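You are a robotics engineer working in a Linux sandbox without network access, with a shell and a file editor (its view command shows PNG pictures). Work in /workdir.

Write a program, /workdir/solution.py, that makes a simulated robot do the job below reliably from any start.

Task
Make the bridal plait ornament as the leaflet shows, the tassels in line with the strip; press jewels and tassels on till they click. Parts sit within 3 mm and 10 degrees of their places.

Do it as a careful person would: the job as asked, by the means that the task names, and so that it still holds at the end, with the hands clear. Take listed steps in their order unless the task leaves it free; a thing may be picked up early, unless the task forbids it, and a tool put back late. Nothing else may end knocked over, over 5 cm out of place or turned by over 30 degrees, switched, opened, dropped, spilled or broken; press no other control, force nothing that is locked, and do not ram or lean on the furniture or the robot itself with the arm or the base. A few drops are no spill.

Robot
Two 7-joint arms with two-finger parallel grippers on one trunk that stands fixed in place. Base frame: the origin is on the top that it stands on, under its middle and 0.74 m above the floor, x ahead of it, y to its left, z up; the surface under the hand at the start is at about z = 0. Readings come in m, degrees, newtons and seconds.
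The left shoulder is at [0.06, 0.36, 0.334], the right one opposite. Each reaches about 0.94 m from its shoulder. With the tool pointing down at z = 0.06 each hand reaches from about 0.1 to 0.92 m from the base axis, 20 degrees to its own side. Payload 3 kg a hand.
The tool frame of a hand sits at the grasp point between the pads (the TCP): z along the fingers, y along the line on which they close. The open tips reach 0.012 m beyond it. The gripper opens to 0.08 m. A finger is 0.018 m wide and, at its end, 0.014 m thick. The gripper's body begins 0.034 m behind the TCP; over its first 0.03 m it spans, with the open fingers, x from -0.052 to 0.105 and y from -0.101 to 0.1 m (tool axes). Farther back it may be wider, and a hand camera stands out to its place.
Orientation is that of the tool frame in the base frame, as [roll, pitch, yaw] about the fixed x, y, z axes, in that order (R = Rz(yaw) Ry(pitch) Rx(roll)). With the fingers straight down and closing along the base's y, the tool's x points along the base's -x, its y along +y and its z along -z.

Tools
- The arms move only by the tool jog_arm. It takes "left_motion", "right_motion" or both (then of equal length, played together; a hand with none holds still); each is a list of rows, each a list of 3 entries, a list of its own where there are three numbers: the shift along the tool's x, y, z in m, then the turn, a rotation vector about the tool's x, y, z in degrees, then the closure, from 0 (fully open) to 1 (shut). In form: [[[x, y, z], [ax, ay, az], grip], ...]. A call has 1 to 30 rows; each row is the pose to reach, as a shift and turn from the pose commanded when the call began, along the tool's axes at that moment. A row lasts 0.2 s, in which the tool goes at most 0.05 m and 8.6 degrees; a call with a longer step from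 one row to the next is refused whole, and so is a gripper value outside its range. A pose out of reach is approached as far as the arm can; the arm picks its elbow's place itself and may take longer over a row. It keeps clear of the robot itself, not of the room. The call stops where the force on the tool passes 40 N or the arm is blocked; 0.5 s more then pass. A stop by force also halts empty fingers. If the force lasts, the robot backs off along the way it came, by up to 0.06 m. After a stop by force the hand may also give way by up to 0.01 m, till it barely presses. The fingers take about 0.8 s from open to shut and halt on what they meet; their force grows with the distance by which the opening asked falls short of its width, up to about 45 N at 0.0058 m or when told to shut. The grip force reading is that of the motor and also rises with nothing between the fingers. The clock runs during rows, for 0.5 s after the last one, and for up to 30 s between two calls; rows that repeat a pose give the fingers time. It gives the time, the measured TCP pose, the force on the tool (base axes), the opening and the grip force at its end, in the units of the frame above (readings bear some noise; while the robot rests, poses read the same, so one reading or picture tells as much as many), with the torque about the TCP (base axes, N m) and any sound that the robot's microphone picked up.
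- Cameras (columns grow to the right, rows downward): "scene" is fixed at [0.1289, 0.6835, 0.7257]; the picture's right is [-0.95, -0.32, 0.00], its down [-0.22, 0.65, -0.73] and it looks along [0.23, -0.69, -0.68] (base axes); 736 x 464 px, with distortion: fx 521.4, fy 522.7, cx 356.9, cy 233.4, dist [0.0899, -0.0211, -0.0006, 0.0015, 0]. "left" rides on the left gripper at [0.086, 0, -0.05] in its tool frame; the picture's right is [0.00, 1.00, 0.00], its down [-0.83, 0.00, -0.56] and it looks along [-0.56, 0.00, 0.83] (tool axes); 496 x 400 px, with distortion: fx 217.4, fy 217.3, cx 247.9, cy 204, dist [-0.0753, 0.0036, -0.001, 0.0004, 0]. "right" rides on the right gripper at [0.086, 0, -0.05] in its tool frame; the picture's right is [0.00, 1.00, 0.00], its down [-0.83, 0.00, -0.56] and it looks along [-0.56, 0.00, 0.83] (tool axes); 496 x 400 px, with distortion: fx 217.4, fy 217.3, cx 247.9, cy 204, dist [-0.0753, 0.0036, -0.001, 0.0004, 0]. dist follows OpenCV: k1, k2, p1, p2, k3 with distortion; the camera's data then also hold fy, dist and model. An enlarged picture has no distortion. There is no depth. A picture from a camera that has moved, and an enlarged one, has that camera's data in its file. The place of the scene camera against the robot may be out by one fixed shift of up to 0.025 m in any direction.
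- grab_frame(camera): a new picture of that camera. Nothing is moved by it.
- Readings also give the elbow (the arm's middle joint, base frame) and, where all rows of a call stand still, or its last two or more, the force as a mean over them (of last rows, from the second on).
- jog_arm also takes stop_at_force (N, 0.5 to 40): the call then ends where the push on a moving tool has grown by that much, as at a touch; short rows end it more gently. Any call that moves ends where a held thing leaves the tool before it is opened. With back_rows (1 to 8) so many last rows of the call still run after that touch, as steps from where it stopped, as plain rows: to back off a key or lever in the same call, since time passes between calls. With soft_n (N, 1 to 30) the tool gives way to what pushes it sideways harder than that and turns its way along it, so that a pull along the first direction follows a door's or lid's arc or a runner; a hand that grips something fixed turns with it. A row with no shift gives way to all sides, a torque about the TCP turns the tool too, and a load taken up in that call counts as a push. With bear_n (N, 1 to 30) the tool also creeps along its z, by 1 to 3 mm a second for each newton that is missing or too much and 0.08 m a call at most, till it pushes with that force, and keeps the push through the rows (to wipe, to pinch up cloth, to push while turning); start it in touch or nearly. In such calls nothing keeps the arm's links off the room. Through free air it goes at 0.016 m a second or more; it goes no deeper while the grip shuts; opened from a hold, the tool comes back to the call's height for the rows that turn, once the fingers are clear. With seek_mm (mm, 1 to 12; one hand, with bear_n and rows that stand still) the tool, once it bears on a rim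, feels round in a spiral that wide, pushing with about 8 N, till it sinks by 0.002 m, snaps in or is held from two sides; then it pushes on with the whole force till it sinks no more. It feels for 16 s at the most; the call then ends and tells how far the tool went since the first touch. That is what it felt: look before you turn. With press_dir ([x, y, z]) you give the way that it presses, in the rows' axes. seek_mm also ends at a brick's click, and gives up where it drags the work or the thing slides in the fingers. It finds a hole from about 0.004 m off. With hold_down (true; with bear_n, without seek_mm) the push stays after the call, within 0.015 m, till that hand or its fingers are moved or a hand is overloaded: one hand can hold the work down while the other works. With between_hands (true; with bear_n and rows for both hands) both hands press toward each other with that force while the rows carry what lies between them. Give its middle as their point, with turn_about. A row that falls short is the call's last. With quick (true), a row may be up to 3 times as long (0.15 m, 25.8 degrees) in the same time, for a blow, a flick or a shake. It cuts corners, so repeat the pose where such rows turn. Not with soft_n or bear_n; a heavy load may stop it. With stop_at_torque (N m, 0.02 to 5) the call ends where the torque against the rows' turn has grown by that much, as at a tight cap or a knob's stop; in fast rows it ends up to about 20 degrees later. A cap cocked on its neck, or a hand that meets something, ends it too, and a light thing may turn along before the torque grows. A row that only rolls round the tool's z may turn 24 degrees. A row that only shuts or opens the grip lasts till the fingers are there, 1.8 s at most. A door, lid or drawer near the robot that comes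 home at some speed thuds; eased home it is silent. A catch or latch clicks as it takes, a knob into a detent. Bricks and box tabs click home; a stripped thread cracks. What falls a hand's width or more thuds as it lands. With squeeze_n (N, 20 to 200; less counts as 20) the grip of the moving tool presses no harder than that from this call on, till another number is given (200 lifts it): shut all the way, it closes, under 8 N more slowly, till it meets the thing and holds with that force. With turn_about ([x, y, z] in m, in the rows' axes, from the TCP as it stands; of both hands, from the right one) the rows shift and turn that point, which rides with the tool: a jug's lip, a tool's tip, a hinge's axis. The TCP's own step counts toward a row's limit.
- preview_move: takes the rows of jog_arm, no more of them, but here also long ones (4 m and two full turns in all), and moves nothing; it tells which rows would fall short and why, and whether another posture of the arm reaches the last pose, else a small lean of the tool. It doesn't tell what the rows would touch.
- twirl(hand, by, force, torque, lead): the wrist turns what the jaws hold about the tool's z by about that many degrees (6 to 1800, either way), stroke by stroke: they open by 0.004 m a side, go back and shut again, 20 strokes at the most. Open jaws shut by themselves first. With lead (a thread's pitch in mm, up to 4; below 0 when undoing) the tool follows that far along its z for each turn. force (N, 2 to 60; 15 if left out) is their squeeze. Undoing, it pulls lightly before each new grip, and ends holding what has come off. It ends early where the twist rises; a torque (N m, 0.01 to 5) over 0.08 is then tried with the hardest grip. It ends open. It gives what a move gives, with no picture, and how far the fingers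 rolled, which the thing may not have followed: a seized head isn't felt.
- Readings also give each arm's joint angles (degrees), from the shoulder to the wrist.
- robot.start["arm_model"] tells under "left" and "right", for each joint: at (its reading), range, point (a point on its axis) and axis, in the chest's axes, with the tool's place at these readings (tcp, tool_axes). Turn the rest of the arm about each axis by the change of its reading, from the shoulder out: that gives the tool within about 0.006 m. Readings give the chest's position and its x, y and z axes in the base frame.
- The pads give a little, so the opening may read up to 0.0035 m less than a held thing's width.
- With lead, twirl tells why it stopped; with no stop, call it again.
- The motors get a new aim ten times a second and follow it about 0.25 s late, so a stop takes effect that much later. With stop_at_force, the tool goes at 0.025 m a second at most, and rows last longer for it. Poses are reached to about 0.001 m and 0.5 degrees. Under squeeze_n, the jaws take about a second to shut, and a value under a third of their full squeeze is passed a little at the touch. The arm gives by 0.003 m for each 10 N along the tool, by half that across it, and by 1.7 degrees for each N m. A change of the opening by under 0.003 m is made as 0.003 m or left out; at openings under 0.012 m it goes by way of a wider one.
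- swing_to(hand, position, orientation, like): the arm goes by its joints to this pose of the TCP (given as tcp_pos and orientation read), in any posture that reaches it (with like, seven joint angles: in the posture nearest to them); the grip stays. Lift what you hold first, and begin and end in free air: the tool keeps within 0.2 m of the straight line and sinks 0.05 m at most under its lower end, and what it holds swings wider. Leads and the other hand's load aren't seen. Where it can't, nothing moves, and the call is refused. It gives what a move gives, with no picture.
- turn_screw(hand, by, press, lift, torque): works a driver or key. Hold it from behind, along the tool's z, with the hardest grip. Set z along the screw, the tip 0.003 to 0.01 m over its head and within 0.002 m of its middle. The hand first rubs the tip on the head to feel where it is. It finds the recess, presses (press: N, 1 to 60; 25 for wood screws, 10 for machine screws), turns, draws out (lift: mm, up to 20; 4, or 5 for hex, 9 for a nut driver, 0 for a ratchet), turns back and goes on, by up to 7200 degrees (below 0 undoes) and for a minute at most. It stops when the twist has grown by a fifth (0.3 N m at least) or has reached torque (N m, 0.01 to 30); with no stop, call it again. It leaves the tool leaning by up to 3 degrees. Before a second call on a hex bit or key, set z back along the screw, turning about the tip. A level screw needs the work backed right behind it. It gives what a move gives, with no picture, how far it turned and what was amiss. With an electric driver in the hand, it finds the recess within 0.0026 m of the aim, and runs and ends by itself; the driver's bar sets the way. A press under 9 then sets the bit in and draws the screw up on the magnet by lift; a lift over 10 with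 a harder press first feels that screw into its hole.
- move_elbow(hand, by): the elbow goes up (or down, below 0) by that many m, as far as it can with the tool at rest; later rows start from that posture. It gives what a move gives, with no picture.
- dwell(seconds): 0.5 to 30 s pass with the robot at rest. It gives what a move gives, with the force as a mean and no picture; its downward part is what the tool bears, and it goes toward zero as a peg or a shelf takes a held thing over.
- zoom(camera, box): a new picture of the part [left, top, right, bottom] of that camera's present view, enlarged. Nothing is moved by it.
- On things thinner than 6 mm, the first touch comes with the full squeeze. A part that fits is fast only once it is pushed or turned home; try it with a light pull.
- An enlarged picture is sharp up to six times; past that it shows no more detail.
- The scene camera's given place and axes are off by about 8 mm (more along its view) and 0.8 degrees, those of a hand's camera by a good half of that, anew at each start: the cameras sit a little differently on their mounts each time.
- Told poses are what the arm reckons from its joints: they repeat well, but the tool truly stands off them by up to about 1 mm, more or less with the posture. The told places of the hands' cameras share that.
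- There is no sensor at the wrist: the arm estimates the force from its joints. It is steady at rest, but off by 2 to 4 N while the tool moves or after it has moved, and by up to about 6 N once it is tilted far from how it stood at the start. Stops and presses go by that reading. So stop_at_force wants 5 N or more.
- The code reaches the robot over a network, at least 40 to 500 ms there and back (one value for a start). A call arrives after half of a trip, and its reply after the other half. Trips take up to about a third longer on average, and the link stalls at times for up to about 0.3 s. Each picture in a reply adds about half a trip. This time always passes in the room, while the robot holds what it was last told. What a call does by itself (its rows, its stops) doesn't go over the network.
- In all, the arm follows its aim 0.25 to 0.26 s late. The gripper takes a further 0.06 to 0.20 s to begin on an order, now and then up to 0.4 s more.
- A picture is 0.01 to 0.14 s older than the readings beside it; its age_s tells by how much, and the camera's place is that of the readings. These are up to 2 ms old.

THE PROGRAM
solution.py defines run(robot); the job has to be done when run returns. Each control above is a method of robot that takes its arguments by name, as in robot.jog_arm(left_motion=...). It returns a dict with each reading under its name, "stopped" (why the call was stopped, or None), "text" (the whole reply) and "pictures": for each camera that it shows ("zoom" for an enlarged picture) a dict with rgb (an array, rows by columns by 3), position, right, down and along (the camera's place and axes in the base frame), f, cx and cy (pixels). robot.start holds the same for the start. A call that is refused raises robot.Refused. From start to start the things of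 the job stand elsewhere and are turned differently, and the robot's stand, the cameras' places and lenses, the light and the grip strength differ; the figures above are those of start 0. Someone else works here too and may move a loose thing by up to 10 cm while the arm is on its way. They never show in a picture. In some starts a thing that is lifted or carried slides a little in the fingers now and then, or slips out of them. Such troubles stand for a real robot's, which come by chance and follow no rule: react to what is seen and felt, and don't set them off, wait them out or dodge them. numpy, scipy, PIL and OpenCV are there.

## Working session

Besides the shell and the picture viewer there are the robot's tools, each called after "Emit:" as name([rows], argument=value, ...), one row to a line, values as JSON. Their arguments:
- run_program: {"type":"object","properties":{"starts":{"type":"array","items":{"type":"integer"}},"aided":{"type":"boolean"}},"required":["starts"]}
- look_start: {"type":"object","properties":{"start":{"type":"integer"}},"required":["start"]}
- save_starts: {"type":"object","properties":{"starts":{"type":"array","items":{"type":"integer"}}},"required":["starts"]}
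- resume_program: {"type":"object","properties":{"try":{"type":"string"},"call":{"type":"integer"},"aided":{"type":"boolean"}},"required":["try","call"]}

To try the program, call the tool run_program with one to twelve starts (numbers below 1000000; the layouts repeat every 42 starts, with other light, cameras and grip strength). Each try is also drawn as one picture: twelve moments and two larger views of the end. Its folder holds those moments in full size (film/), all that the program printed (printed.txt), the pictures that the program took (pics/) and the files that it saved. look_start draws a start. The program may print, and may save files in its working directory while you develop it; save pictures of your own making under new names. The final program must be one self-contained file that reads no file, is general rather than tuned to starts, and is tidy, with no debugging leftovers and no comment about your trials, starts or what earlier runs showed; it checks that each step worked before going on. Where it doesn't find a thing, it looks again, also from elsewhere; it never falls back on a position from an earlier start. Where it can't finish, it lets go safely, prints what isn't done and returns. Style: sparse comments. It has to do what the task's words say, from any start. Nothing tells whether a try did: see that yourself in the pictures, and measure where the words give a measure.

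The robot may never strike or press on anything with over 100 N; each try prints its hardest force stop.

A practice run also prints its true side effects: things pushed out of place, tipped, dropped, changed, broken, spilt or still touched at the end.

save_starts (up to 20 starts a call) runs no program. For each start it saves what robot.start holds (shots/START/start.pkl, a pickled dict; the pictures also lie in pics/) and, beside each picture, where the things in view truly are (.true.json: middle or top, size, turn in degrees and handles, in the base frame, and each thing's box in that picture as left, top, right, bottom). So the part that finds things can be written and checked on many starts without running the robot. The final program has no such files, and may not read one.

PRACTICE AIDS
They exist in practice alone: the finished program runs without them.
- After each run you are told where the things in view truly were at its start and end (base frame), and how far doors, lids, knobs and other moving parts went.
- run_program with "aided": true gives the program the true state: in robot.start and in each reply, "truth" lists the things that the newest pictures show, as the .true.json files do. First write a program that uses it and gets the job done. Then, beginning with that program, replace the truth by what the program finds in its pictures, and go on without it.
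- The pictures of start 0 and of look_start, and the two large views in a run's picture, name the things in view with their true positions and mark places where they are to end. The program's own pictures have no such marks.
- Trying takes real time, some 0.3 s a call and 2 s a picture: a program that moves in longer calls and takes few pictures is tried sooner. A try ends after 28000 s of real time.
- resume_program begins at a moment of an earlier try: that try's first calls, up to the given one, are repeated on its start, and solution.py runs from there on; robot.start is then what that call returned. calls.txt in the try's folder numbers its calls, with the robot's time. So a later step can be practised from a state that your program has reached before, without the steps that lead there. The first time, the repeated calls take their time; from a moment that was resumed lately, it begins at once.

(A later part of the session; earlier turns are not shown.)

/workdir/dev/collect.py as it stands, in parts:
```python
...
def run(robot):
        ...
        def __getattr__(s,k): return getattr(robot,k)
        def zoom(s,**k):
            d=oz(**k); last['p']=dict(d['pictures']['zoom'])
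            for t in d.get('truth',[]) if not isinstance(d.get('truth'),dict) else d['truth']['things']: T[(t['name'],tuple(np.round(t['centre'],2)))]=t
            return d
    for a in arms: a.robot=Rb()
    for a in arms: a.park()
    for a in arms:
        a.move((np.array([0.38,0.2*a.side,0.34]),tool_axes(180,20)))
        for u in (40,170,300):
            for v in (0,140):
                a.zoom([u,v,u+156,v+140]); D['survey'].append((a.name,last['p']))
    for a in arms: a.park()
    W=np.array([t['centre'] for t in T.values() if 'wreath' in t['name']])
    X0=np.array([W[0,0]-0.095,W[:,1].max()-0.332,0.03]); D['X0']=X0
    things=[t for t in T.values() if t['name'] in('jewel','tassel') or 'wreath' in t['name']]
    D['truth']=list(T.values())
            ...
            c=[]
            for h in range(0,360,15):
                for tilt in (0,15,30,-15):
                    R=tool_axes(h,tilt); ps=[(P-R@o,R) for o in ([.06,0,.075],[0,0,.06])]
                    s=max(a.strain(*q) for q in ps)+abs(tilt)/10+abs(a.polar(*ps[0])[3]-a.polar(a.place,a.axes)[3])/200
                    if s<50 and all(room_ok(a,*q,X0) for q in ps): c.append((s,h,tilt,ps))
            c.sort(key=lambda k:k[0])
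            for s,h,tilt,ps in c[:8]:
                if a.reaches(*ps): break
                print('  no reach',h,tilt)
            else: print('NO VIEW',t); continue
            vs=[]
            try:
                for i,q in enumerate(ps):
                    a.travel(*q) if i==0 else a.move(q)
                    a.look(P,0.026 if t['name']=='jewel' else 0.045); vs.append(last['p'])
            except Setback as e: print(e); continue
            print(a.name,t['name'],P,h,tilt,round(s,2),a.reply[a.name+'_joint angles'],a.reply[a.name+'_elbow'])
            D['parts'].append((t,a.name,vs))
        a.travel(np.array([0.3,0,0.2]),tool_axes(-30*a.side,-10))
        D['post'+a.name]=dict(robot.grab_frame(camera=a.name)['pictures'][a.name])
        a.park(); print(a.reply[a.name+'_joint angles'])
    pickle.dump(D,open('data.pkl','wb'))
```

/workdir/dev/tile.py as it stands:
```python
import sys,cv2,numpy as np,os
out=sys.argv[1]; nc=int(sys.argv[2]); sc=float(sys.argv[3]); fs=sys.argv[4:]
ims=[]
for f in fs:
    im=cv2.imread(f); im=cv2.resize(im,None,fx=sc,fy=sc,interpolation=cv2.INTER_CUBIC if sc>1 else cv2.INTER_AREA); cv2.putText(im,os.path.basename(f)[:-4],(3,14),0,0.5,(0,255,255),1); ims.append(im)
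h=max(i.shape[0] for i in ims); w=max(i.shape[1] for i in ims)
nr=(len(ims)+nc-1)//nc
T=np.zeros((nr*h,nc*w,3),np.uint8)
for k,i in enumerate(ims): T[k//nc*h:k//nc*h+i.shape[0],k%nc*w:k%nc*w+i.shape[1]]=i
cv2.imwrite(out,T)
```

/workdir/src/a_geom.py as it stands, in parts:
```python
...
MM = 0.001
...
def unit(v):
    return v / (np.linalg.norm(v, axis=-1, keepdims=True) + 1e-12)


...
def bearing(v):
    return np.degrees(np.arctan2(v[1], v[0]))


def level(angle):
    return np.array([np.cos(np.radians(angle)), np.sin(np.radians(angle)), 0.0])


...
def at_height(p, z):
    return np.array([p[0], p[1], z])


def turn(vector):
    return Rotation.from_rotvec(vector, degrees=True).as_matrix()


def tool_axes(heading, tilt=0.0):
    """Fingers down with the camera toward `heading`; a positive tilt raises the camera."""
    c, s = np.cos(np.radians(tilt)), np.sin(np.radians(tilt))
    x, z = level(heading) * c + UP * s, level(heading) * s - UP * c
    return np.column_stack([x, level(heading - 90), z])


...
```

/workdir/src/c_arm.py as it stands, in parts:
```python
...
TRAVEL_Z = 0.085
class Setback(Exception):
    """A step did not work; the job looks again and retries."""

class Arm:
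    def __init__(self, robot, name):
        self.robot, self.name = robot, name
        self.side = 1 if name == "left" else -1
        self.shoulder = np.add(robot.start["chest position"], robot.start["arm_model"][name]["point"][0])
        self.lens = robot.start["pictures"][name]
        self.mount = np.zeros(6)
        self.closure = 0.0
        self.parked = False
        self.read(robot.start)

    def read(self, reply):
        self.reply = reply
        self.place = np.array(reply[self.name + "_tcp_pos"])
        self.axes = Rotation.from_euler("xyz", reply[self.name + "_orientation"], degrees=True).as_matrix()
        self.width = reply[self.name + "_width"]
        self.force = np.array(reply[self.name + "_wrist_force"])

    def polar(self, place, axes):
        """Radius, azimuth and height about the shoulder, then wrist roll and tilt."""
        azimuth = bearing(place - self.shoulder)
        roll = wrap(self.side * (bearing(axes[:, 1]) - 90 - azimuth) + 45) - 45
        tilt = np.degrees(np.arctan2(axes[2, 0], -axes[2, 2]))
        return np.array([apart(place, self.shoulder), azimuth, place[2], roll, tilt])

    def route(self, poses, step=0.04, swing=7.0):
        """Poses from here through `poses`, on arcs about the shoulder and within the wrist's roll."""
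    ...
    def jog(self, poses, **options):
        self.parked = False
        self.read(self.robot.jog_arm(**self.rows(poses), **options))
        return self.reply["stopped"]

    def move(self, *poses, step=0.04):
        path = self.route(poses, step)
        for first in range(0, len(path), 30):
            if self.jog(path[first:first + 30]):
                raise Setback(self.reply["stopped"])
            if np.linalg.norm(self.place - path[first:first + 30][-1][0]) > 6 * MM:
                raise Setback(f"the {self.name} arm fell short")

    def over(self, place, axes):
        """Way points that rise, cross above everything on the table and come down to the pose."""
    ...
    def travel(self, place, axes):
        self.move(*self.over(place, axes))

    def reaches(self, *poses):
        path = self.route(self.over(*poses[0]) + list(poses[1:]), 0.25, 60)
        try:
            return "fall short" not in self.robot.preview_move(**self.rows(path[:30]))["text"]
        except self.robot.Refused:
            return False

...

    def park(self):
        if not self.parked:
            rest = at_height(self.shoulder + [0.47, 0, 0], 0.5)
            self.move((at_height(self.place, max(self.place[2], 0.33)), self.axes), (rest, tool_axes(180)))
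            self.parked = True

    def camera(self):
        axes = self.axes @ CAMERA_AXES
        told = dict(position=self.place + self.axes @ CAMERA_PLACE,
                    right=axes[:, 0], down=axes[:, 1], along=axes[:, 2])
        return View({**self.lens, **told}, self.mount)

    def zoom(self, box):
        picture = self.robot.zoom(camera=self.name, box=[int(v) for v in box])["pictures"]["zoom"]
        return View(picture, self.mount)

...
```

```bash
cd /workdir/runs; ls; cat 007*/printed.txt; ls -la 007*; df -h /workdir
```

```text
002_start1
005_start6
006_start1
007_start6
007_start9
15 [ 0.303 -0.04   0.03 ]
left 60 0 [29.6, 15.7, 27.1, 135.1, -13.3, 31.5, 66.7] [-1.2 -2.3  0.8]
left 0 0 [23.2, 20.2, 34.4, 137.5, -24.9, 27.9, 17.5] [ 0.3  0.3 -0.1]
left 0 25 [34.6, 43.8, 31.1, 93.7, -20.3, 74.5, 12.9] [ 0.7 -0.5  0.2]
left -60 0 [17.0, 24.0, 47.5, 131.2, -31.1, 35.7, -33.0] [0.3 0.6 0.1]
left -120 0 [-3.8, 26.2, 61.4, 136.4, -39.6, 37.5, -92.1] [-0.5  0.5  0.6]
left -170 0 [-15.0, 30.6, 71.7, 140.8, -49.2, 39.9, -135.1] [ 0.2 -0.7  0.4]
left -170 20 [1.0, 24.8, 48.8, 145.3, -99.2, 16.2, -89.7] [-0.1  0.6 -0.7]
left large bud wreath [0.398 0.292 0.028] 0 -15 2.96 [-66.2, 22.8, 69.4, 151.5, -31.7, 40.8, -147.6] [0.191, 0.465, 0.614]
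left medium bud wreath [0.398 0.207 0.028] 45 15 3.98 [-23.6, 6.5, 46.1, 158.7, -60.7, 21.1, -54.8] [0.169, 0.343, 0.6421]
left small bud wreath [ 0.398 -0.048  0.028] 15 15 1.51 [1.6, 33.0, 50.7, 130.0, -67.0, 41.6, -61.6] [0.274, 0.2902, 0.571]
left jewel [ 0.134 -0.091  0.007] 90 0 0.52 [23.4, 28.7, 49.9, 141.3, -50.2, 28.5, 25.9] [0.2171, 0.2229, 0.5859]
left medium bud wreath [ 0.398 -0.133  0.028] 165 -15 1.74 [33.1, 29.4, 22.2, 123.2, -50.8, 25.4, 82.0] [0.2292, 0.2129, 0.572]
left jewel [ 0.14  -0.138  0.007] 150 0 0.02 [37.2, 29.0, 39.1, 133.8, -39.8, 28.3, 78.8] [0.1951, 0.192, 0.5789]
  no reach 180 15
left jewel [ 0.14  -0.222  0.007] 195 15 1.96 [38.9, 39.5, 38.3, 118.9, -16.7, 30.3, 100.3] [0.2229, 0.1629, 0.5372]
left jewel [ 0.212 -0.343  0.007] 195 30 3.16 [38.7, 63.8, 42.2, 79.9, -10.2, 51.3, 84.9] [0.268, 0.123, 0.4192]
[-112.4, 30.9, 128.5, 110.5, -23.8, 89.6, 20.5]
right 60 0 [30.6, 15.5, 26.0, 135.2, -13.0, 31.2, 66.7] [0.1 2.  1.3]
right 0 0 [23.9, 20.1, 33.8, 137.3, -23.9, 28.1, 16.6] [0.6 0.2 0.4]
right 0 25 [35.3, 43.6, 30.4, 93.7, -20.2, 74.6, 12.6] [ 0.5 -0.5 -0.2]
right -60 0 [17.7, 23.9, 46.9, 130.9, -30.1, 36.0, -33.2] [-0.   0.2  0.2]
right -120 0 [-1.9, 24.9, 59.4, 136.7, -38.2, 35.9, -93.2] [-0.4  0.1 -0.4]
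right -170 0 [-14.0, 29.0, 70.6, 141.0, -46.9, 38.9, -136.8] [0.8 0.3 0.1]
right -170 20 [8.3, 21.8, 41.8, 144.9, -98.9, 12.7, -88.0] [-0.9  0.3  0.3]
right large bud wreath [0.398 0.037 0.028] 15 15 1.64 [5.2, 25.6, 40.7, 136.3, -69.0, 24.6, -89.7] [0.2468, -0.289, 0.5922]
right jewel [0.18  0.062 0.019] 15 0 0.19 [9.8, 27.0, 56.5, 144.8, -49.7, 29.4, -86.0] [0.23, -0.2611, 0.595]
right small bud wreath [0.398 0.122 0.028] 0 15 1.51 [19.2, 33.9, 38.1, 121.1, -60.6, 37.0, -77.6] [0.2609, -0.2361, 0.5602]
right tassel [0.131 0.127 0.01 ] 255 0 0.65 [42.8, 25.0, 34.6, 136.9, -33.8, 25.7, 30.6] [0.172, -0.1929, 0.5921]
  no reach 195 0
  no reach 180 0
right jewel [0.116 0.171 0.007] 45 0 0.72 [26.0, 44.4, 55.6, 125.2, -58.1, 42.9, -103.2] [0.2589, -0.187, 0.5266]
  no reach 30 0
  no reach 45 0
  no reach 15 0
  no reach 0 0
the right arm fell short
  no reach 75 0
  no reach 195 0
  no reach 210 0
  no reach 270 0
  no reach 225 0
  no reach 255 0
  no reach 240 0
  no reach 90 0
NO VIEW {'name': 'tassel', 'centre': [0.252, 0.314, 0.022], 'size': [0.069, 0.02, 0.021], 'yaw': 75.0, 'tilt': 1, 'foot_top_z': [0.011, 0.033]}
Traceback (most recent call last):
  File "solution.py", line 276, in run
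    a.park(); print(a.reply[a.name+'_joint angles'])
    ~~~~~~^^
  File "solution.py", line 176, in park
    self.move((at_height(self.place, max(self.place[2], 0.33)), self.axes), (rest, tool_axes(180)))
    ~~~~~~~~~^^^^^^^^^^^^^^^^^^^^^^^^^^^^^^^^^^^^^^^^^^^^^^^^^^^^^^^^^^^^^^^^^^^^^^^^^^^^^^^^^^^^^^
  File "solution.py", line 140, in move
    raise Setback(self.reply["stopped"])
<run_path>.Setback: stopped in row 18 (right hand): the arm was blocked; the commanded pose is now the measured one
15 [0.353 0.01  0.03 ]
left 60 0 [26.7, 19.2, 25.5, 130.0, -15.0, 33.5, 67.5] [-0.7  0.1 -0.6]
left 0 0 [20.2, 23.6, 33.3, 132.1, -26.3, 30.4, 18.7] [ 0.8 -0.4  0.1]
left 0 25 [32.2, 48.0, 30.3, 85.8, -20.9, 78.1, 12.1] [-0.2  0.   0.5]
left -60 0 [13.5, 28.4, 47.1, 125.3, -34.2, 39.4, -31.1] [0.1 0.3 0.2]
left -120 0 [-6.0, 31.5, 59.9, 130.8, -43.4, 40.7, -90.3] [-0.3 -0.1 -0.6]
left -170 0 [-15.9, 35.5, 69.4, 135.2, -51.3, 44.2, -134.2] [ 0.4 -0.3  0.1]
left -170 20 [-4.9, 29.4, 51.2, 141.6, -97.0, 20.0, -93.7] [-0.1  0.2 -0.4]
left large bud wreath [0.448 0.342 0.028] 15 -15 1.65 [-67.3, 27.9, 63.0, 143.6, -32.6, 44.2, -141.1] [0.198, 0.498, 0.5959]
left medium bud wreath [0.448 0.257 0.028] 45 15 3.5 [-30.1, 10.4, 42.0, 154.4, -64.8, 21.2, -62.1] [0.1889, 0.3708, 0.634]
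left tassel [ 0.162 -0.028  0.01 ] 75 0 0.6 [12.4, 21.1, 52.9, 151.8, -49.0, 22.1, 4.9] [0.202, 0.2609, 0.6109]
left medium bud wreath [ 0.448 -0.083  0.028] 45 15 1.74 [13.0, 39.9, 43.0, 112.6, -55.0, 53.2, -44.8] [0.2901, 0.2491, 0.5381]
left jewel [ 0.204 -0.13   0.01 ] 15 0 0.0 [13.3, 40.7, 56.0, 130.2, -57.0, 39.8, -53.5] [0.279, 0.238, 0.5441]
  no reach 45 -15
  no reach 60 -15
left jewel [ 0.165 -0.229  0.007] 285 15 2.01 [20.2, 52.2, 56.9, 121.4, -83.1, 37.1, -121.8] [0.2957, 0.1989, 0.492]
left jewel [ 0.243 -0.243  0.019] 300 0 0.05 [22.3, 57.0, 57.9, 104.3, -59.7, 55.7, -132.9] [0.3008, 0.1859, 0.4698]
[-119.2, 26.9, 132.2, 110.7, -19.8, 88.2, 17.0]
right 60 0 [29.6, 19.0, 22.6, 129.8, -13.8, 33.2, 67.1] [ 1.7  0.4 -1.4]
right 0 0 [22.3, 22.9, 31.2, 132.3, -24.1, 30.0, 16.9] [ 0.5 -0.4  0.5]
right 0 25 [33.7, 47.6, 28.3, 85.5, -19.5, 78.0, 11.4] [ 0.5 -0.1 -0.3]
right -60 0 [16.7, 27.1, 43.9, 125.5, -30.9, 38.4, -33.6] [-1.2 -0.3 -0.8]
right -120 0 [-2.1, 27.7, 55.9, 131.5, -38.4, 38.3, -93.4] [ 0.2 -0.2  0.7]
right -170 0 [-13.5, 31.7, 66.7, 136.1, -47.8, 40.9, -136.3] [-0.4  0.2 -0.7]
right -170 20 [3.2, 25.2, 43.1, 141.4, -93.7, 15.2, -93.8] [0.2 0.3 0.9]
right small bud wreath [0.448 0.002 0.028] 15 15 1.61 [-2.8, 27.2, 41.3, 135.1, -69.7, 23.5, -97.0] [0.2621, -0.315, 0.5872]
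right jewel [0.202 0.08  0.007] 45 0 0.05 [8.6, 34.8, 56.1, 139.0, -57.5, 34.3, -113.1] [0.265, -0.2599, 0.567]
right large bud wreath [0.448 0.087 0.028] 30 15 1.53 [3.1, 36.3, 43.6, 124.3, -68.2, 28.1, -111.1] [0.2921, -0.2911, 0.5531]
right jewel [0.246 0.126 0.019] 45 0 0.04 [9.8, 39.8, 55.8, 128.8, -54.4, 40.3, -119.9] [0.2831, -0.2524, 0.5468]
right small bud wreath [0.448 0.172 0.028] 30 15 1.52 [13.8, 43.9, 42.2, 110.9, -64.4, 34.7, -111.9] [0.3021, -0.243, 0.519]
right jewel [0.271 0.188 0.019] 45 0 0.01 [17.7, 46.6, 52.5, 115.2, -53.0, 46.1, -122.7] [0.292, -0.217, 0.5149]
  no reach 75 0
  no reach 210 0
  no reach 195 0
  no reach 180 0
right tassel [0.217 0.249 0.017] 90 0 1.27 [25.2, 56.0, 56.6, 104.9, -58.4, 54.3, -160.9] [0.2911, -0.1749, 0.473]
  no reach 75 0
right tassel [0.267 0.342 0.022] 90 0 1.22 [38.2, 66.6, 53.1, 76.0, -54.6, 64.1, -172.2] [0.2629, -0.1171, 0.4141]
Traceback (most recent call last):
  File "solution.py", line 276, in run
    a.park(); print(a.reply[a.name+'_joint angles'])
    ~~~~~~^^
  File "solution.py", line 176, in park
    self.move((at_height(self.place, max(self.place[2], 0.33)), self.axes), (rest, tool_axes(180)))
    ~~~~~~~~~^^^^^^^^^^^^^^^^^^^^^^^^^^^^^^^^^^^^^^^^^^^^^^^^^^^^^^^^^^^^^^^^^^^^^^^^^^^^^^^^^^^^^^
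  File "solution.py", line 140, in move
    raise Setback(self.reply["stopped"])
<run_path>.Setback: stopped in row 8 (right hand): the arm was blocked (upper arm on something outside); the commanded pose is now the measured one
007_start6:
total 1720
drwxr-xr-x 4 agent agent    4096 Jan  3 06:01 .
drwxr-xr-x 7 agent agent    4096 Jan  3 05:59 ..
-rw-r--r-- 1 agent agent    3053 Jan  1  1970 calls.txt
drwxr-xr-x 2 agent agent    4096 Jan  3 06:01 film
-rw-r--r-- 1 agent agent 1721126 Jan  1  1970 film.png
drwxr-xr-x 2 agent agent    4096 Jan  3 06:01 pics
-rw-r--r-- 1 agent agent    3854 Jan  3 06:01 printed.txt
-rw-r--r-- 1 agent agent   12204 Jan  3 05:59 solution.py

007_start9:
total 1568
drwxr-xr-x 4 agent agent    4096 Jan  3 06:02 .
drwxr-xr-x 7 agent agent    4096 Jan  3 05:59 ..
-rw-r--r-- 1 agent agent    3005 Jan  1  1970 calls.txt
drwxr-xr-x 2 agent agent    4096 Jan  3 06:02 film
-rw-r--r-- 1 agent agent 1567375 Jan  1  1970 film.png
drwxr-xr-x 2 agent agent    4096 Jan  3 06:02 pics
-rw-r--r-- 1 agent agent    3828 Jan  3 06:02 printed.txt
-rw-r--r-- 1 agent agent   12204 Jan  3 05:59 solution.py
Filesystem      Size  Used Avail Use% Mounted on
/dev/vda        252G  1.6G   80G   2% /
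```

```bash
cd /workdir; python3 - <<'E'
s=open('src/c_arm.py').read()
s=s.replace('''class Arm:
    def __init__(self, robot, name):
        self.robot, self.name = robot, name
''','''class Chain:
    """Kinematics of one arm, from the robot's own model."""

    def __init__(self, start, name):
        model = {key: np.array(value) for key, value in start["arm_model"][name].items()}
        self.zero, self.limits, self.tool = model["at"], model["range"], model["tool_axes"].T
        self.hinges = unit(model["axis"])
        self.points = np.vstack([model["point"], model["tcp"]]) + start["chest position"]

    def forward(self, joints):
        turns = turn(self.hinges * (joints - self.zero)[:, None])
        points, hinges, frame = [self.points[0]], [], np.eye(3)
        for i, link in enumerate(np.diff(self.points, axis=0)):
            hinges.append(frame @ self.hinges[i])
            frame = frame @ turns[i]
            points.append(points[-1] + frame @ link)
        return np.array(points), np.array(hinges), frame @ self.tool

    def solve(self, place, axes, guess):
        """Joint angles for the pose, with the upper arm's twist kept as guessed; None if there are none."""
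        joints, free = np.array(guess, float), [0, 1, 3, 4, 5, 6]
        for _ in range(40):
            points, hinges, frame = self.forward(joints)
            error = np.append(place - points[-1], 0.3 * Rotation.from_matrix(axes @ frame.T).as_rotvec())
            if np.linalg.norm(error) < 0.3 * MM:
                inside = (joints > self.limits[:, 0] + 6) & (joints < self.limits[:, 1] - 6)
                return joints if inside.all() else None
            jacobian = np.hstack([np.cross(hinges, points[-1] - points[:-1]), 0.3 * hinges])[free]
            step = np.degrees(np.linalg.solve(jacobian @ jacobian.T + 1e-4 * np.eye(6), jacobian @ error))
            joints[free] += step * min(1, 20 / np.abs(step).max())
        return None


class Arm:
    def __init__(self, robot, name):
        self.robot, self.name = robot, name
        self.chain = Chain(robot.start, name)
''')
s=s.replace('''np.add(robot.start["chest position"], robot.start["arm_model"][name]["point"][0])''','self.chain.points[0]')
s=s.replace('''        self.width = reply''','''        self.joints = np.array(reply[self.name + "_joint angles"])
        self.width = reply''')
s=s.replace('''    def park(self):''','''    def posture(self, place, axes, twist=0.0):
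        _, azimuth, _, roll, _ = self.polar(place, axes)
        return self.chain.solve(place, axes, [-self.side * azimuth - twist, 20, twist, 125, 0, 45, roll])

    def swing(self, place, axes, joints):
        orientation = Rotation.from_matrix(axes).as_euler("xyz", degrees=True)
        self.parked = False
        self.read(self.robot.swing_to(hand=self.name, position=place.tolist(),
                                      orientation=orientation.tolist(), like=joints.tolist()))
        if self.reply["stopped"]:
            raise Setback(self.reply["stopped"])

    def park(self):''')
open('src/c_arm.py','w').write(s)
E
cat src/a_geom.py src/c_arm.py - > solution.py <<'E'
import time,pickle
def run(robot):
    f=open('log.txt','w')
    L,R=Arm(robot,'left'),Arm(robot,'right')
    def show(a,n): print(n,a.reply['time_s'],a.place,a.joints,a.reply[a.name+'_elbow'],((a.chain.forward(a.joints)[0][-1]-a.place)*1000).round(1),file=f,flush=True)
    L.park();R.park(); show(L,'park')
    p,A=np.array([0.33,-0.05,0.3]),tool_axes(110)
    q=L.posture(p,A); print(q.round(1),file=f); L.swing(p,A,q); show(L,'swing')
    L.jog([(L.place,L.axes)]*20); show(L,'still')
    L.move((p-[0,0,.2],A)); show(L,'down')
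    for i in range(3):
        L.move((p-[0,0,.24],A)); L.move((p-[0,0,.2],A)); show(L,'bob')
    p=p-[0,0,.2]
    q=L.posture(p,A); print(q.round(1),file=f); L.swing(p,A,q); show(L,'swing')
    L.move((p,tool_axes(-60))); show(L,'roll')
    L.move((p,A)); show(L,'back')
    L.move((p,tool_axes(-60))); show(L,'roll')
    q=L.posture(p,L.axes); print(q.round(1),file=f); L.swing(p,L.axes,q); show(L,'swing')
    for pp in ([0.2,-0.35,0.1],[0.15,-0.1,0.1],[0.44,0.33,0.1],[0.33,-0.05,0.1]):
        pp=np.array(pp); A=tool_axes(bearing(pp-L.shoulder)+180)
        L.move((pp,A)); show(L,'go')
        q=L.posture(pp,A); print(q.round(1),file=f)
        try: L.swing(pp,A,q); show(L,'swing')
        except Exception as e: print(e,file=f)
    for i,(pp,h,t) in enumerate((([0.3,-0.05,0.25],0,-20),([0.3,-0.15,0.2],-30,-20),([0.36,0.0,0.45],0,-45),([0.3,-0.2,0.45],-40,-45))):
        try: L.move((np.array(pp),tool_axes(h,t)))
        except Exception as e: print(e,file=f)
        v=L.zoom([60,0,436,300]); cv2.imwrite(f'post{i}.png',v.rgb[::-1,::-1,::-1]); pickle.dump(v.__dict__,open(f'post{i}.pkl','wb'))
E
```

```text
(no output)
```

Emit:
run_program(starts=[9], aided=true)

```text
start 9: the program crashed; ended at 50 s after 17 calls; force stops 0; side effects: none; picture: runs/008_start9/film.png
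truly, at the start (base frame, m): large bud wreath middle [0.448, 0.087, 0.028], turned -90.0 degrees; large bud wreath middle [0.448, 0.342, 0.028], turned -59.0 degrees; medium bud wreath middle [0.448, -0.083, 0.028], turned -28.0 degrees; medium bud wreath middle [0.448, 0.257, 0.028], turned 3.0 degrees; small bud wreath middle [0.448, 0.002, 0.028], turned 34.0 degrees; small bud wreath middle [0.448, 0.172, 0.028], turned 65.0 degrees; jewel middle [0.204, -0.13, 0.01], turned 85.0 degrees; jewel middle [0.202, 0.08, 0.007], turned -164.0 degrees; jewel middle [0.243, -0.243, 0.019], turned 27.0 degrees; jewel middle [0.165, -0.229, 0.007], turned -174.0 degrees; jewel middle [0.271, 0.188, 0.019], turned -75.0 degrees; jewel middle [0.246, 0.126, 0.019], turned 176.0 degrees; tassel middle [0.217, 0.249, 0.017], turned -38.0 degrees; tassel middle [0.162, -0.028, 0.01], turned -98.0 degrees; tassel middle [0.267, 0.342, 0.022], turned 88.0 degrees; plait ornament leaflet middle [0.602, 0.052, 0.133], turned -92.0 degrees
truly, at the end (base frame, m): large bud wreath middle [0.448, 0.087, 0.028], turned -90.0 degrees; large bud wreath middle [0.448, 0.342, 0.028], turned -59.0 degrees; medium bud wreath middle [0.448, -0.083, 0.028], turned -28.0 degrees; medium bud wreath middle [0.448, 0.257, 0.028], turned 3.0 degrees; small bud wreath middle [0.448, 0.002, 0.028], turned 34.0 degrees; small bud wreath middle [0.448, 0.172, 0.028], turned 65.0 degrees; jewel middle [0.204, -0.13, 0.01], turned 85.0 degrees; jewel middle [0.243, -0.243, 0.019], turned 27.0 degrees; jewel middle [0.271, 0.188, 0.019], turned -75.0 degrees; tassel middle [0.217, 0.249, 0.017], turned -38.0 degrees; tassel middle [0.162, -0.028, 0.01], turned -98.0 degrees; tassel middle [0.267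, 0.342, 0.022], turned 88.0 degrees; plait strip middle [0.353, 0.01, 0.025], turned -90.0 degrees; plait board middle [0.353, 0.072, 0.013], turned -90.0 degrees
Traceback (most recent call last):
  File "solution.py", line 267, in run
    L.move((pp,A)); show(L,'go')
    ~~~~~~^^^^^^^^
  File "solution.py", line 177, in move
    raise Setback(f"the {self.name} arm fell short")
<run_path>.Setback: the left arm fell short
```

```bash
cd /workdir/runs/008*; cat log.txt;  python3 ../../dev/tile.py /workdir/dev/t.png 4 0.9 post?.png
```

```text
park 2.0 [0.5295 0.3604 0.5001] [  1.5 -16.1  -1.3 111.4  -0.3  84.7   0.3] [0.052, 0.3621, 0.6607] [ 0.1 -0.5 -0. ]
[ 56.6  -7.5   0.  132.3   0.   55.3 -13.4]
swing 7.3 [ 0.3294 -0.0504  0.2993] [ 5.390e+01 -7.500e+00  2.900e+00  1.324e+02  1.000e-01  5.500e+01
 -1.340e+01] [0.08, 0.3251, 0.6579] [-0.4 -0.5 -0.2]
still 12.2 [ 0.3297 -0.0501  0.2997] [ 53.8  -7.5   2.7 132.3   0.6  55.2 -13.8] [0.0809, 0.325, 0.6579] [ 0.5  0.1 -0.1]
down 14.2 [ 0.3307 -0.0504  0.1009] [ 52.6  15.2   3.7 139.   -1.9  25.9 -12.2] [0.1541, 0.228, 0.618] [-0.  -0.2 -0.3]
bob 17.0 [ 0.3299 -0.0499  0.0997] [ 54.4  15.2   2.  139.2  -0.8  25.6 -13. ] [0.1519, 0.226, 0.617] [0.5 0.1 0. ]
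bob 19.6 [ 0.3293 -0.0497  0.1001] [ 53.8  15.1   2.7 139.3  -0.9  25.5 -12.9] [0.152, 0.227, 0.6179] [-0.1 -0.8  0.1]
bob 22.4 [ 0.3301 -0.0496  0.1008] [ 53.8  15.    2.6 139.3  -2.1  25.6 -11.4] [0.1523, 0.227, 0.6178] [ 0.1 -0.3  0.1]
[ 56.6  15.2   0.  139.2   0.   25.6 -13.4]
swing 23.6 [ 0.3299 -0.05    0.0997] [ 5.650e+01  1.520e+01  1.000e-01  1.392e+02 -5.000e-01  2.550e+01
 -1.310e+01] [0.1499, 0.224, 0.617] [ 0.4 -0.2  0.1]
roll 29.6 [ 0.3308 -0.0499  0.1003] [  24.8   17.7   29.4  138.6  -18.1   26.9 -170.8] [0.1921, 0.2539, 0.6131] [ 0.  -0.7  0.2]
back 35.6 [ 0.3288 -0.0504  0.1   ] [ 54.6  15.2   2.1 139.1  -1.8  25.8 -11.3] [0.1519, 0.2259, 0.6171] [-0.3 -0.9  0. ]
roll 41.6 [ 0.3308 -0.0493  0.1002] [  25.3   17.6   29.   138.6  -18.8   27.1 -170.4] [0.1919, 0.2541, 0.6129] [-0.3 -0.8  0.2]
[  56.6   15.2    0.   139.2    0.    25.6 -183.7]
swing 43.5 [ 0.3303 -0.05    0.0996] [  53.3   15.2    3.1  139.2   -1.9   25.6 -182.2] [0.154, 0.2269, 0.6169] [-0.4 -0.2  0.3][ WARN:0@0.008] global loadsave.cpp:275 findDecoder imread_('post?.png'): can't open/read file: check file path/integrity
Traceback (most recent call last):
  File "/workdir/runs/008_start9/../../dev/tile.py", line 5, in <module>
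    im=cv2.imread(f); im=cv2.resize(im,None,fx=sc,fy=sc,interpolation=cv2.INTER_CUBIC if sc>1 else cv2.INTER_AREA); cv2.putText(im,os.path.basename(f)[:-4],(3,14),0,0.5,(0,255,255),1); ims.append(im)
                         ~~~~~~~~~~^^^^^^^^^^^^^^^^^^^^^^^^^^^^^^^^^^^^^^^^^^^^^^^^^^^^^^^^^^^^^^^^^^^^^^^^^^^^^^^
cv2.error: OpenCV(4.12.0) /io/opencv/modules/imgproc/src/resize.cpp:4208: error: (-215:Assertion failed) !ssize.empty() in function 'resize'
```

View /workdir/dev/t.png

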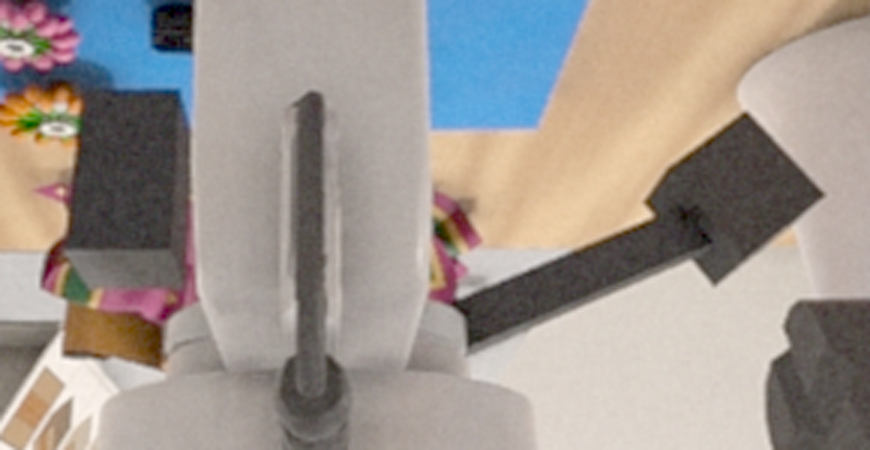

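```bash
cd /workdir; python3 - <<'E'
s=open('src/c_arm.py').read()
a=s.index('    def park(self):'); b=s.index('    def camera(self):')
s=s[:a]+'''    def park(self):
        if not self.parked:
            self.move((at_height(self.place, max(self.place[2], 0.33)), self.axes))
            self.swing(at_height(self.shoulder + [0.47, 0, 0], 0.5), tool_axes(180))
            self.parked = True

    def unpark(self):
        if self.parked:
            self.swing(np.array([0.36, 0.02 * self.side, 0.34]), tool_axes(180 - 50 * self.side))
            self.move((at_height(self.place, 0.2), self.axes))

'''+s[b:]
s=s.replace('''    def swing(self, place, axes, joints):
''','''    def swing(self, place, axes):
        joints = self.posture(place, axes)
''')
s=s.replace('''        self.move(*self.over(place, axes))
''','''        way = self.over(place, axes)
        k = len(way) - (place[2] < TRAVEL_Z)
        self.move(*way[:k])
        if abs(self.joints[2]) > 15 and self.posture(self.place, self.axes) is not None:
            try: self.swing(self.place, self.axes)
            except self.robot.Refused as e: print('refused', e)
        self.move(*way[k:])
''')
open('src/c_arm.py','w').write(s)
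s=open('dev/collect.py').read()
s=s.replace('def run(robot):','''_log=open('log.txt','w'); import builtins
def print(*a): builtins.print(*a,file=_log,flush=True)
def run(robot):''')
s=s.replace("a.move((np.array([0.38,0.2*a.side,0.34]),tool_axes(180,20)))","a.swing(np.array([0.38,0.2*a.side,0.34]),tool_axes(180,20))")
s=s.replace("        tgt=X0+","        a.unpark()\n        tgt=X0+")
s=s.replace("            c=[]\n","""            c=[]
            try:
                a.travel(np.array([0.33,np.clip(a.place[1]*a.side,-0.2,0.05)*a.side,0.1]),a.axes)
            except Setback as e: print(e)
""")
s=s.replace("                if a.reaches(*ps): break","                if a.reaches((a.place,ps[0][1]),*ps): break")
s=s.replace("                for i,q in enumerate(ps):","                a.travel(a.place,ps[0][1])\n                for i,q in enumerate(ps):")
a=s.index("        a.travel(np.array([0.3,0,0.2])"); b=s.index("        a.park(); print")
s=s[:a]+'''            pickle.dump(D,open('data.pkl','wb'))
        a.travel(np.array([0.33,-0.1*a.side,0.15]),a.axes)
        if a.side>0 and X0[1]>0:
          for i,(pp,h,t) in enumerate((([0.3,-0.05,0.25],0,-20),([0.3,-0.15,0.2],-30,-20),([0.36,0.0,0.45],0,-45))):
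            try: a.travel(np.array(pp),tool_axes(h,t))
            except Exception as e: print(e)
            v=a.zoom([60,0,436,300]); cv2.imwrite(f'post{i}.png',v.rgb[::-1,::-1,::-1]); D[f'post{i}']=last['p']
        a.travel(np.array([0.33,-0.1*a.side,0.2]),tool_axes(180-50*a.side))
'''+s[b:]
open('dev/collect.py','w').write(s)
E
cat src/a_geom.py src/c_arm.py dev/collect.py > solution.py
```

```text
(no output)
```

Emit:
run_program(starts=[6,9], aided=true)

```text
start 6: the program ran to its end; ended at 239 s after 230 calls; force stops 0; side effects: none; picture: runs/009_start6/film.png
truly, at the start (base frame, m): large bud wreath middle [0.398, 0.037, 0.028], turned -90.0 degrees; large bud wreath middle [0.398, 0.292, 0.028], turned -59.0 degrees; medium bud wreath middle [0.398, -0.133, 0.028], turned -28.0 degrees; medium bud wreath middle [0.398, 0.207, 0.028], turned 3.0 degrees; small bud wreath middle [0.398, -0.048, 0.028], turned 34.0 degrees; small bud wreath middle [0.398, 0.122, 0.028], turned 65.0 degrees; jewel middle [0.14, -0.138, 0.007], turned -60.0 degrees; jewel middle [0.18, 0.062, 0.019], turned -109.0 degrees; jewel middle [0.134, -0.091, 0.007], turned 23.0 degrees; jewel middle [0.14, -0.222, 0.007], turned 146.0 degrees; jewel middle [0.116, 0.171, 0.007], turned 11.0 degrees; jewel middle [0.212, -0.343, 0.007], turned 114.0 degrees; tassel middle [0.252, 0.314, 0.022], turned 75.0 degrees; tassel middle [0.131, 0.127, 0.01], turned -141.0 degrees; tassel middle [0.32, 0.253, 0.022], turned -90.0 degrees; plait ornament leaflet middle [0.562, 0.041, 0.133], turned -89.0 degrees
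truly, at the end (base frame, m): large bud wreath middle [0.398, 0.037, 0.028], turned -90.0 degrees; large bud wreath middle [0.398, 0.292, 0.028], turned -59.0 degrees; medium bud wreath middle [0.398, -0.133, 0.028], turned -28.0 degrees; medium bud wreath middle [0.398, 0.207, 0.028], turned 3.0 degrees; small bud wreath middle [0.398, -0.048, 0.028], turned 34.0 degrees; small bud wreath middle [0.398, 0.122, 0.028], turned 65.0 degrees; jewel middle [0.14, -0.138, 0.007], turned -60.0 degrees; jewel middle [0.18, 0.062, 0.019], turned -109.0 degrees; jewel middle [0.134, -0.091, 0.007], turned 23.0 degrees; jewel middle [0.14, -0.222, 0.007], turned 146.0 degrees; jewel middle [0.112, 0.258, 0.007], turned 18.0 degrees; jewel middle [0.212, -0.343, 0.007], turned 114.0 degrees; tassel middle [0.252, 0.314, 0.022], turned 75.0 degrees; tassel middle [0.131, 0.127, 0.01], turned -141.0 degrees; tassel middle [0.32, 0.253, 0.022], turned -90.0 degrees

start 9: the program ran to its end; ended at 326 s after 239 calls; force stops 0; side effects: none; picture: runs/009_start9/film.png
truly, at the start (base frame, m): large bud wreath middle [0.448, 0.087, 0.028], turned -90.0 degrees; large bud wreath middle [0.448, 0.342, 0.028], turned -59.0 degrees; medium bud wreath middle [0.448, -0.083, 0.028], turned -28.0 degrees; medium bud wreath middle [0.448, 0.257, 0.028], turned 3.0 degrees; small bud wreath middle [0.448, 0.002, 0.028], turned 34.0 degrees; small bud wreath middle [0.448, 0.172, 0.028], turned 65.0 degrees; jewel middle [0.204, -0.13, 0.01], turned 85.0 degrees; jewel middle [0.202, 0.08, 0.007], turned -164.0 degrees; jewel middle [0.243, -0.243, 0.019], turned 27.0 degrees; jewel middle [0.165, -0.229, 0.007], turned -174.0 degrees; jewel middle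 [0.271, 0.188, 0.019], turned -75.0 degrees; jewel middle [0.246, 0.126, 0.019], turned 176.0 degrees; tassel middle [0.217, 0.249, 0.017], turned -38.0 degrees; tassel middle [0.162, -0.028, 0.01], turned -98.0 degrees; tassel middle [0.267, 0.342, 0.022], turned 88.0 degrees; plait ornament leaflet middle [0.602, 0.052, 0.133], turned -92.0 degrees
truly, at the end (base frame, m): large bud wreath middle [0.448, 0.087, 0.028], turned -90.0 degrees; large bud wreath middle [0.448, 0.342, 0.028], turned -59.0 degrees; medium bud wreath middle [0.448, -0.083, 0.028], turned -28.0 degrees; medium bud wreath middle [0.448, 0.257, 0.028], turned 3.0 degrees; small bud wreath middle [0.448, 0.002, 0.028], turned 34.0 degrees; small bud wreath middle [0.448, 0.172, 0.028], turned 65.0 degrees; jewel middle [0.204, -0.13, 0.01], turned 85.0 degrees; jewel middle [0.202, 0.08, 0.007], turned -164.0 degrees; jewel middle [0.243, -0.243, 0.019], turned 27.0 degrees; jewel middle [0.165, -0.229, 0.007], turned -174.0 degrees; jewel middle [0.271, 0.188, 0.019], turned -75.0 degrees; jewel middle [0.246, 0.126, 0.019], turned 176.0 degrees; tassel middle [0.217, 0.249, 0.017], turned -38.0 degrees; tassel middle [0.162, -0.028, 0.01], turned -98.0 degrees; tassel middle [0.267, 0.342, 0.022], turned 88.0 degrees
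```

```bash
cd /workdir/runs; grep -v '^left\|^right' 009*/log.txt; cd 009_start9;  python3 ../../dev/tile.py /workdir/dev/t.png 4 1 post?.png
```

```text
009_start6/log.txt:15 [ 0.303 -0.04   0.03 ]
009_start6/log.txt:refused it found no way there; nothing moved
009_start6/log.txt:  no reach 195 30
009_start6/log.txt:  no reach 210 30
009_start6/log.txt:  no reach 180 30
009_start6/log.txt:NO VIEW {'name': 'jewel', 'centre': [0.212, -0.343, 0.007], 'size': [0.021, 0.021, 0.015], 'yaw': 114.0, 'tilt': 180, 'foot_top_z': [0.0, 0.015]}
009_start6/log.txt:[0.5, -16.2, -0.4, 111.5, -0.1, 84.4, 0.0]
009_start6/log.txt:  no reach 195 0
009_start6/log.txt:  no reach 180 0
009_start6/log.txt:refused it found no way there; nothing moved
009_start6/log.txt:  no reach 75 0
009_start6/log.txt:  no reach 195 0
009_start6/log.txt:  no reach 210 0
009_start6/log.txt:  no reach 270 0
009_start6/log.txt:  no reach 90 0
009_start6/log.txt:  no reach 225 0
009_start6/log.txt:  no reach 255 0
009_start6/log.txt:  no reach 240 0
009_start6/log.txt:NO VIEW {'name': 'tassel', 'centre': [0.252, 0.314, 0.022], 'size': [0.069, 0.02, 0.021], 'yaw': 75.0, 'tilt': 1, 'foot_top_z': [0.011, 0.033]}
009_start6/log.txt:[0.4, -16.0, -0.4, 111.2, -0.1, 84.8, 0.0]
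009_start9/log.txt:15 [0.353 0.01  0.03 ]
009_start9/log.txt:  no reach 45 -15
009_start9/log.txt:  no reach 60 -15
009_start9/log.txt:[0.5, -15.9, -0.5, 111.3, 0.0, 84.9, 0.1]
009_start9/log.txt:  no reach 75 0
009_start9/log.txt:  no reach 210 0
009_start9/log.txt:  no reach 195 0
009_start9/log.txt:  no reach 180 0
009_start9/log.txt:refused it found no way there; nothing moved
009_start9/log.txt:[-0.1, -16.3, 0.1, 111.6, -0.1, 84.5, 0.1]
```

View /workdir/dev/t.png

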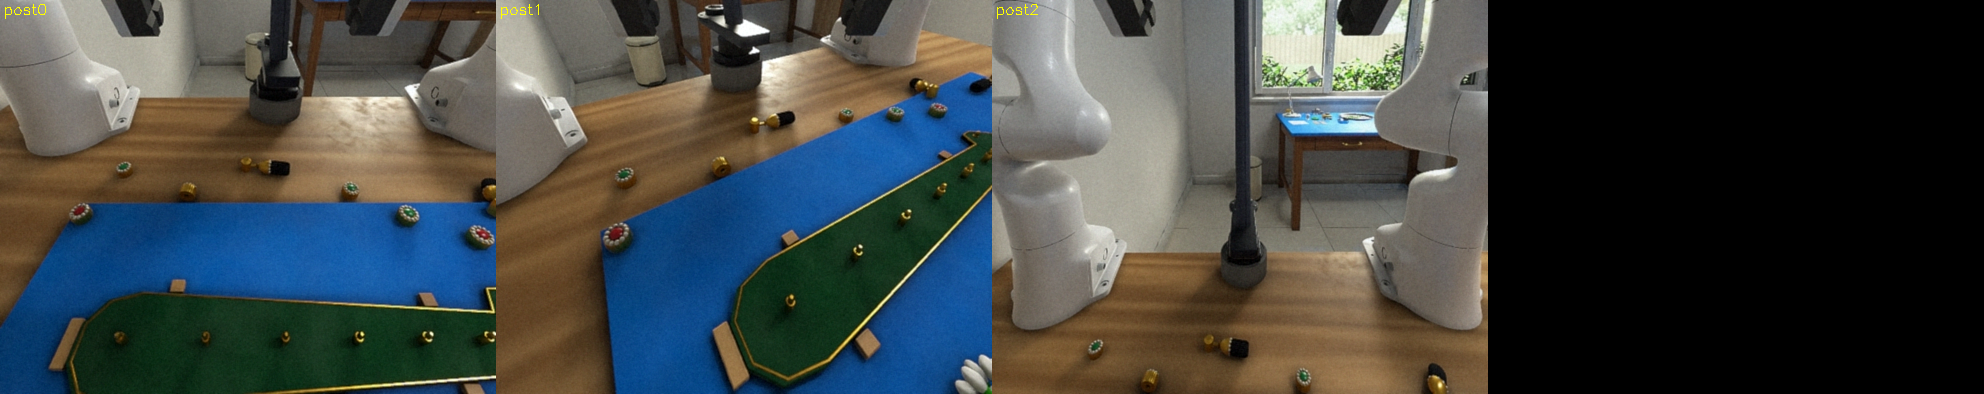

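```bash
cd /workdir; cat src/a_geom.py src/c_arm.py - > solution.py <<'E'
import time,pickle
def run(robot):
    L,R=Arm(robot,'left'),Arm(robot,'right')
    L.park();R.park(); R.unpark(); a=R
    out=[]; rng=np.random.default_rng(0)
    for h in (270,225,180,135,90,45,0,330):
        a.travel(np.array([0.32,0.1,0.1]),tool_axes(h))
        for i in range(36):
            tilt=rng.choice([0,0,-20,20,40]); z=rng.choice([0.015,0.09])
            A=tool_axes(h,tilt)
            if i<26:
                c=np.array([0.06,0.36,z]); d=level(rng.uniform(-95,-10)); p0=c+0.26*d+[0.03,0,0]
            else:
                c=np.array([-0.04,0.0,z]); d=level(rng.uniform(0,50)); p0=c+0.33*d
            rows=a.route([(p0,A)],0.25,60); n=len(rows)
            d=robot.preview_move(**a.rows(rows+[(c,A)]))
            out.append((h,tilt,p0,c,n+1,d['text']))
    pickle.dump(out,open('prev.pkl','wb'))
E
```

```text
(no output)
```

Emit:
run_program(starts=[6], aided=true)

```text
start 6: the program ran to its end; ended at 87 s after 304 calls; force stops 0; side effects: none; picture: runs/010_start6/film.png
truly, at the start (base frame, m): large bud wreath middle [0.398, 0.037, 0.028], turned -90.0 degrees; large bud wreath middle [0.398, 0.292, 0.028], turned -59.0 degrees; medium bud wreath middle [0.398, -0.133, 0.028], turned -28.0 degrees; medium bud wreath middle [0.398, 0.207, 0.028], turned 3.0 degrees; small bud wreath middle [0.398, -0.048, 0.028], turned 34.0 degrees; small bud wreath middle [0.398, 0.122, 0.028], turned 65.0 degrees; jewel middle [0.14, -0.138, 0.007], turned -60.0 degrees; jewel middle [0.18, 0.062, 0.019], turned -109.0 degrees; jewel middle [0.134, -0.091, 0.007], turned 23.0 degrees; jewel middle [0.14, -0.222, 0.007], turned 146.0 degrees; jewel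 middle [0.116, 0.171, 0.007], turned 11.0 degrees; jewel middle [0.212, -0.343, 0.007], turned 114.0 degrees; tassel middle [0.252, 0.314, 0.022], turned 75.0 degrees; tassel middle [0.131, 0.127, 0.01], turned -141.0 degrees; tassel middle [0.32, 0.253, 0.022], turned -90.0 degrees; plait ornament leaflet middle [0.562, 0.041, 0.133], turned -89.0 degrees
truly, at the end (base frame, m): large bud wreath middle [0.398, 0.037, 0.028], turned -90.0 degrees; large bud wreath middle [0.398, 0.292, 0.028], turned -59.0 degrees; medium bud wreath middle [0.398, -0.133, 0.028], turned -28.0 degrees; medium bud wreath middle [0.398, 0.207, 0.028], turned 3.0 degrees; small bud wreath middle [0.398, -0.048, 0.028], turned 34.0 degrees; small bud wreath middle [0.398, 0.122, 0.028], turned 65.0 degrees; jewel middle [0.14, -0.138, 0.007], turned -60.0 degrees; jewel middle [0.18, 0.062, 0.019], turned -109.0 degrees; jewel middle [0.134, -0.091, 0.007], turned 23.0 degrees; jewel middle [0.14, -0.222, 0.007], turned 146.0 degrees; jewel middle [0.116, 0.171, 0.007], turned 11.0 degrees; jewel middle [0.212, -0.343, 0.007], turned 114.0 degrees; tassel middle [0.252, 0.314, 0.022], turned 75.0 degrees; tassel middle [0.131, 0.127, 0.01], turned -141.0 degrees; tassel middle [0.32, 0.253, 0.022], turned -90.0 degrees; plait board middle [0.303, 0.022, 0.013], turned -90.0 degrees
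```

```bash
cd /workdir; cat > dev/prev.py <<'E'
import pickle,re,sys,numpy as np
exec(open('src/a_geom.py').read())
o=pickle.load(open(sys.argv[1],'rb'))
import collections
C=collections.Counter()
for h,t,p0,c,n,tx in o:
    m=re.search(r'\(row (\d+): ([^;]*); short by ([\d.]+) m and ([\d.]+)',tx)
    if not m: print(tx); continue
    C[(m[2],int(m[1])==n,c[1])]+=1
print(C)
for cy in (0.36,0):
  for H in (270,225,180,135,90,45,0,330):
    r=[]
    for h,t,p0,c,n,tx in o:
        m=re.search(r'\(row (\d+): ([^;]*); short by ([\d.]+) m and ([\d.]+)',tx)
        if m and h==H and t==0 and c[1]==cy: r.append((round(bearing(p0-c)),'%s%s%s%d'%('L' if c[2]<.05 else 'H','' if int(m[1])==n else '!',m[2].split()[-1][0],float(m[3])*1000)))
    print(cy,H,' '.join('%d:%s'%k for k in sorted(r)))
E
python3 dev/prev.py runs/010*/prev.pkl
```

```text
Counter({("the arm would meet the robot's body", True, np.float64(0.36)): 137, ("the arm would meet the robot's body", True, np.float64(0.0)): 72, ('the arm would meet the other arm', True, np.float64(0.36)): 58, ("the arm would meet the robot's body", False, np.float64(0.36)): 8, ('the arm would meet the other arm', False, np.float64(0.0)): 5, ('the arm is stretched', False, np.float64(0.36)): 4, ("the arm would meet the robot's body", False, np.float64(0.0)): 3, ('the arm would meet the other arm', False, np.float64(0.36)): 1})
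0.36 270 -88:Ha193 -87:Lb157 -86:Ha193 -59:Ha169 -57:Ha165 -54:Lb154 -44:Hb171 -38:Lb181 -36:Hb185 -36:Hb185 -22:Lb198 -16:Ha202
0.36 225 -86:Ha191 -69:Lb196 -54:Lb206 -47:Hb205 -30:Lb204 -29:Lb204 -23:Ha204 -12:Hb191 -11:Lb182
0.36 180 -83:Hb204 -74:Hb204 -58:Lb190 -36:Lb185 -23:Ha211 -12:Ha217 -11:Lb213
0.36 135 -81:H!b21 -62:Hb205 -62:Lb210 -54:Lb213 -51:Hb208 -49:Hb208 -41:Lb214 -37:Ha208 -24:Lb203
0.36 90 -86:Hb207 -82:Lb215 -65:Hb198 -61:Hb193 -61:Lb196 -49:Hb170 -43:Hb176 -22:Hb201
0.36 45 -87:Lb180 -75:Hb191 -72:Hb195 -59:Lb206
0.36 0 -58:Hb192 -57:Hb189 -43:Ha176 -39:Hb163 -34:Hb163 -21:Hb166
0.36 330 -87:L!b16 -76:Ha185 -69:Lb171 -67:Ha177 -66:Ha178 -62:Ha172 -62:Ha173 -47:Lb159 -46:Hb160 -40:Hb165 -30:Lb156 -26:Hb166 -26:Lb157 -14:La169 -11:Lb157
0 270 5:Lb186
0 225 7:Hb87 11:Hb81 14:Lb150 30:Hb152
0 180 10:Hb152 19:Lb140 20:Lb141
0 135 21:Hb181 35:Hb192 35:Lb187 49:H!b44 49:H!b45
0 90 12:Lb181 35:Hb93 45:Hb277
0 45 9:Hb99 11:Hb102 18:Hb105 27:Hb100 31:Lb118 38:Hb96 44:H!b18
0 0 30:Hb96 31:Hb96 42:Lb146
0 330 1:Hb99 14:Hb106 18:Lb141
```

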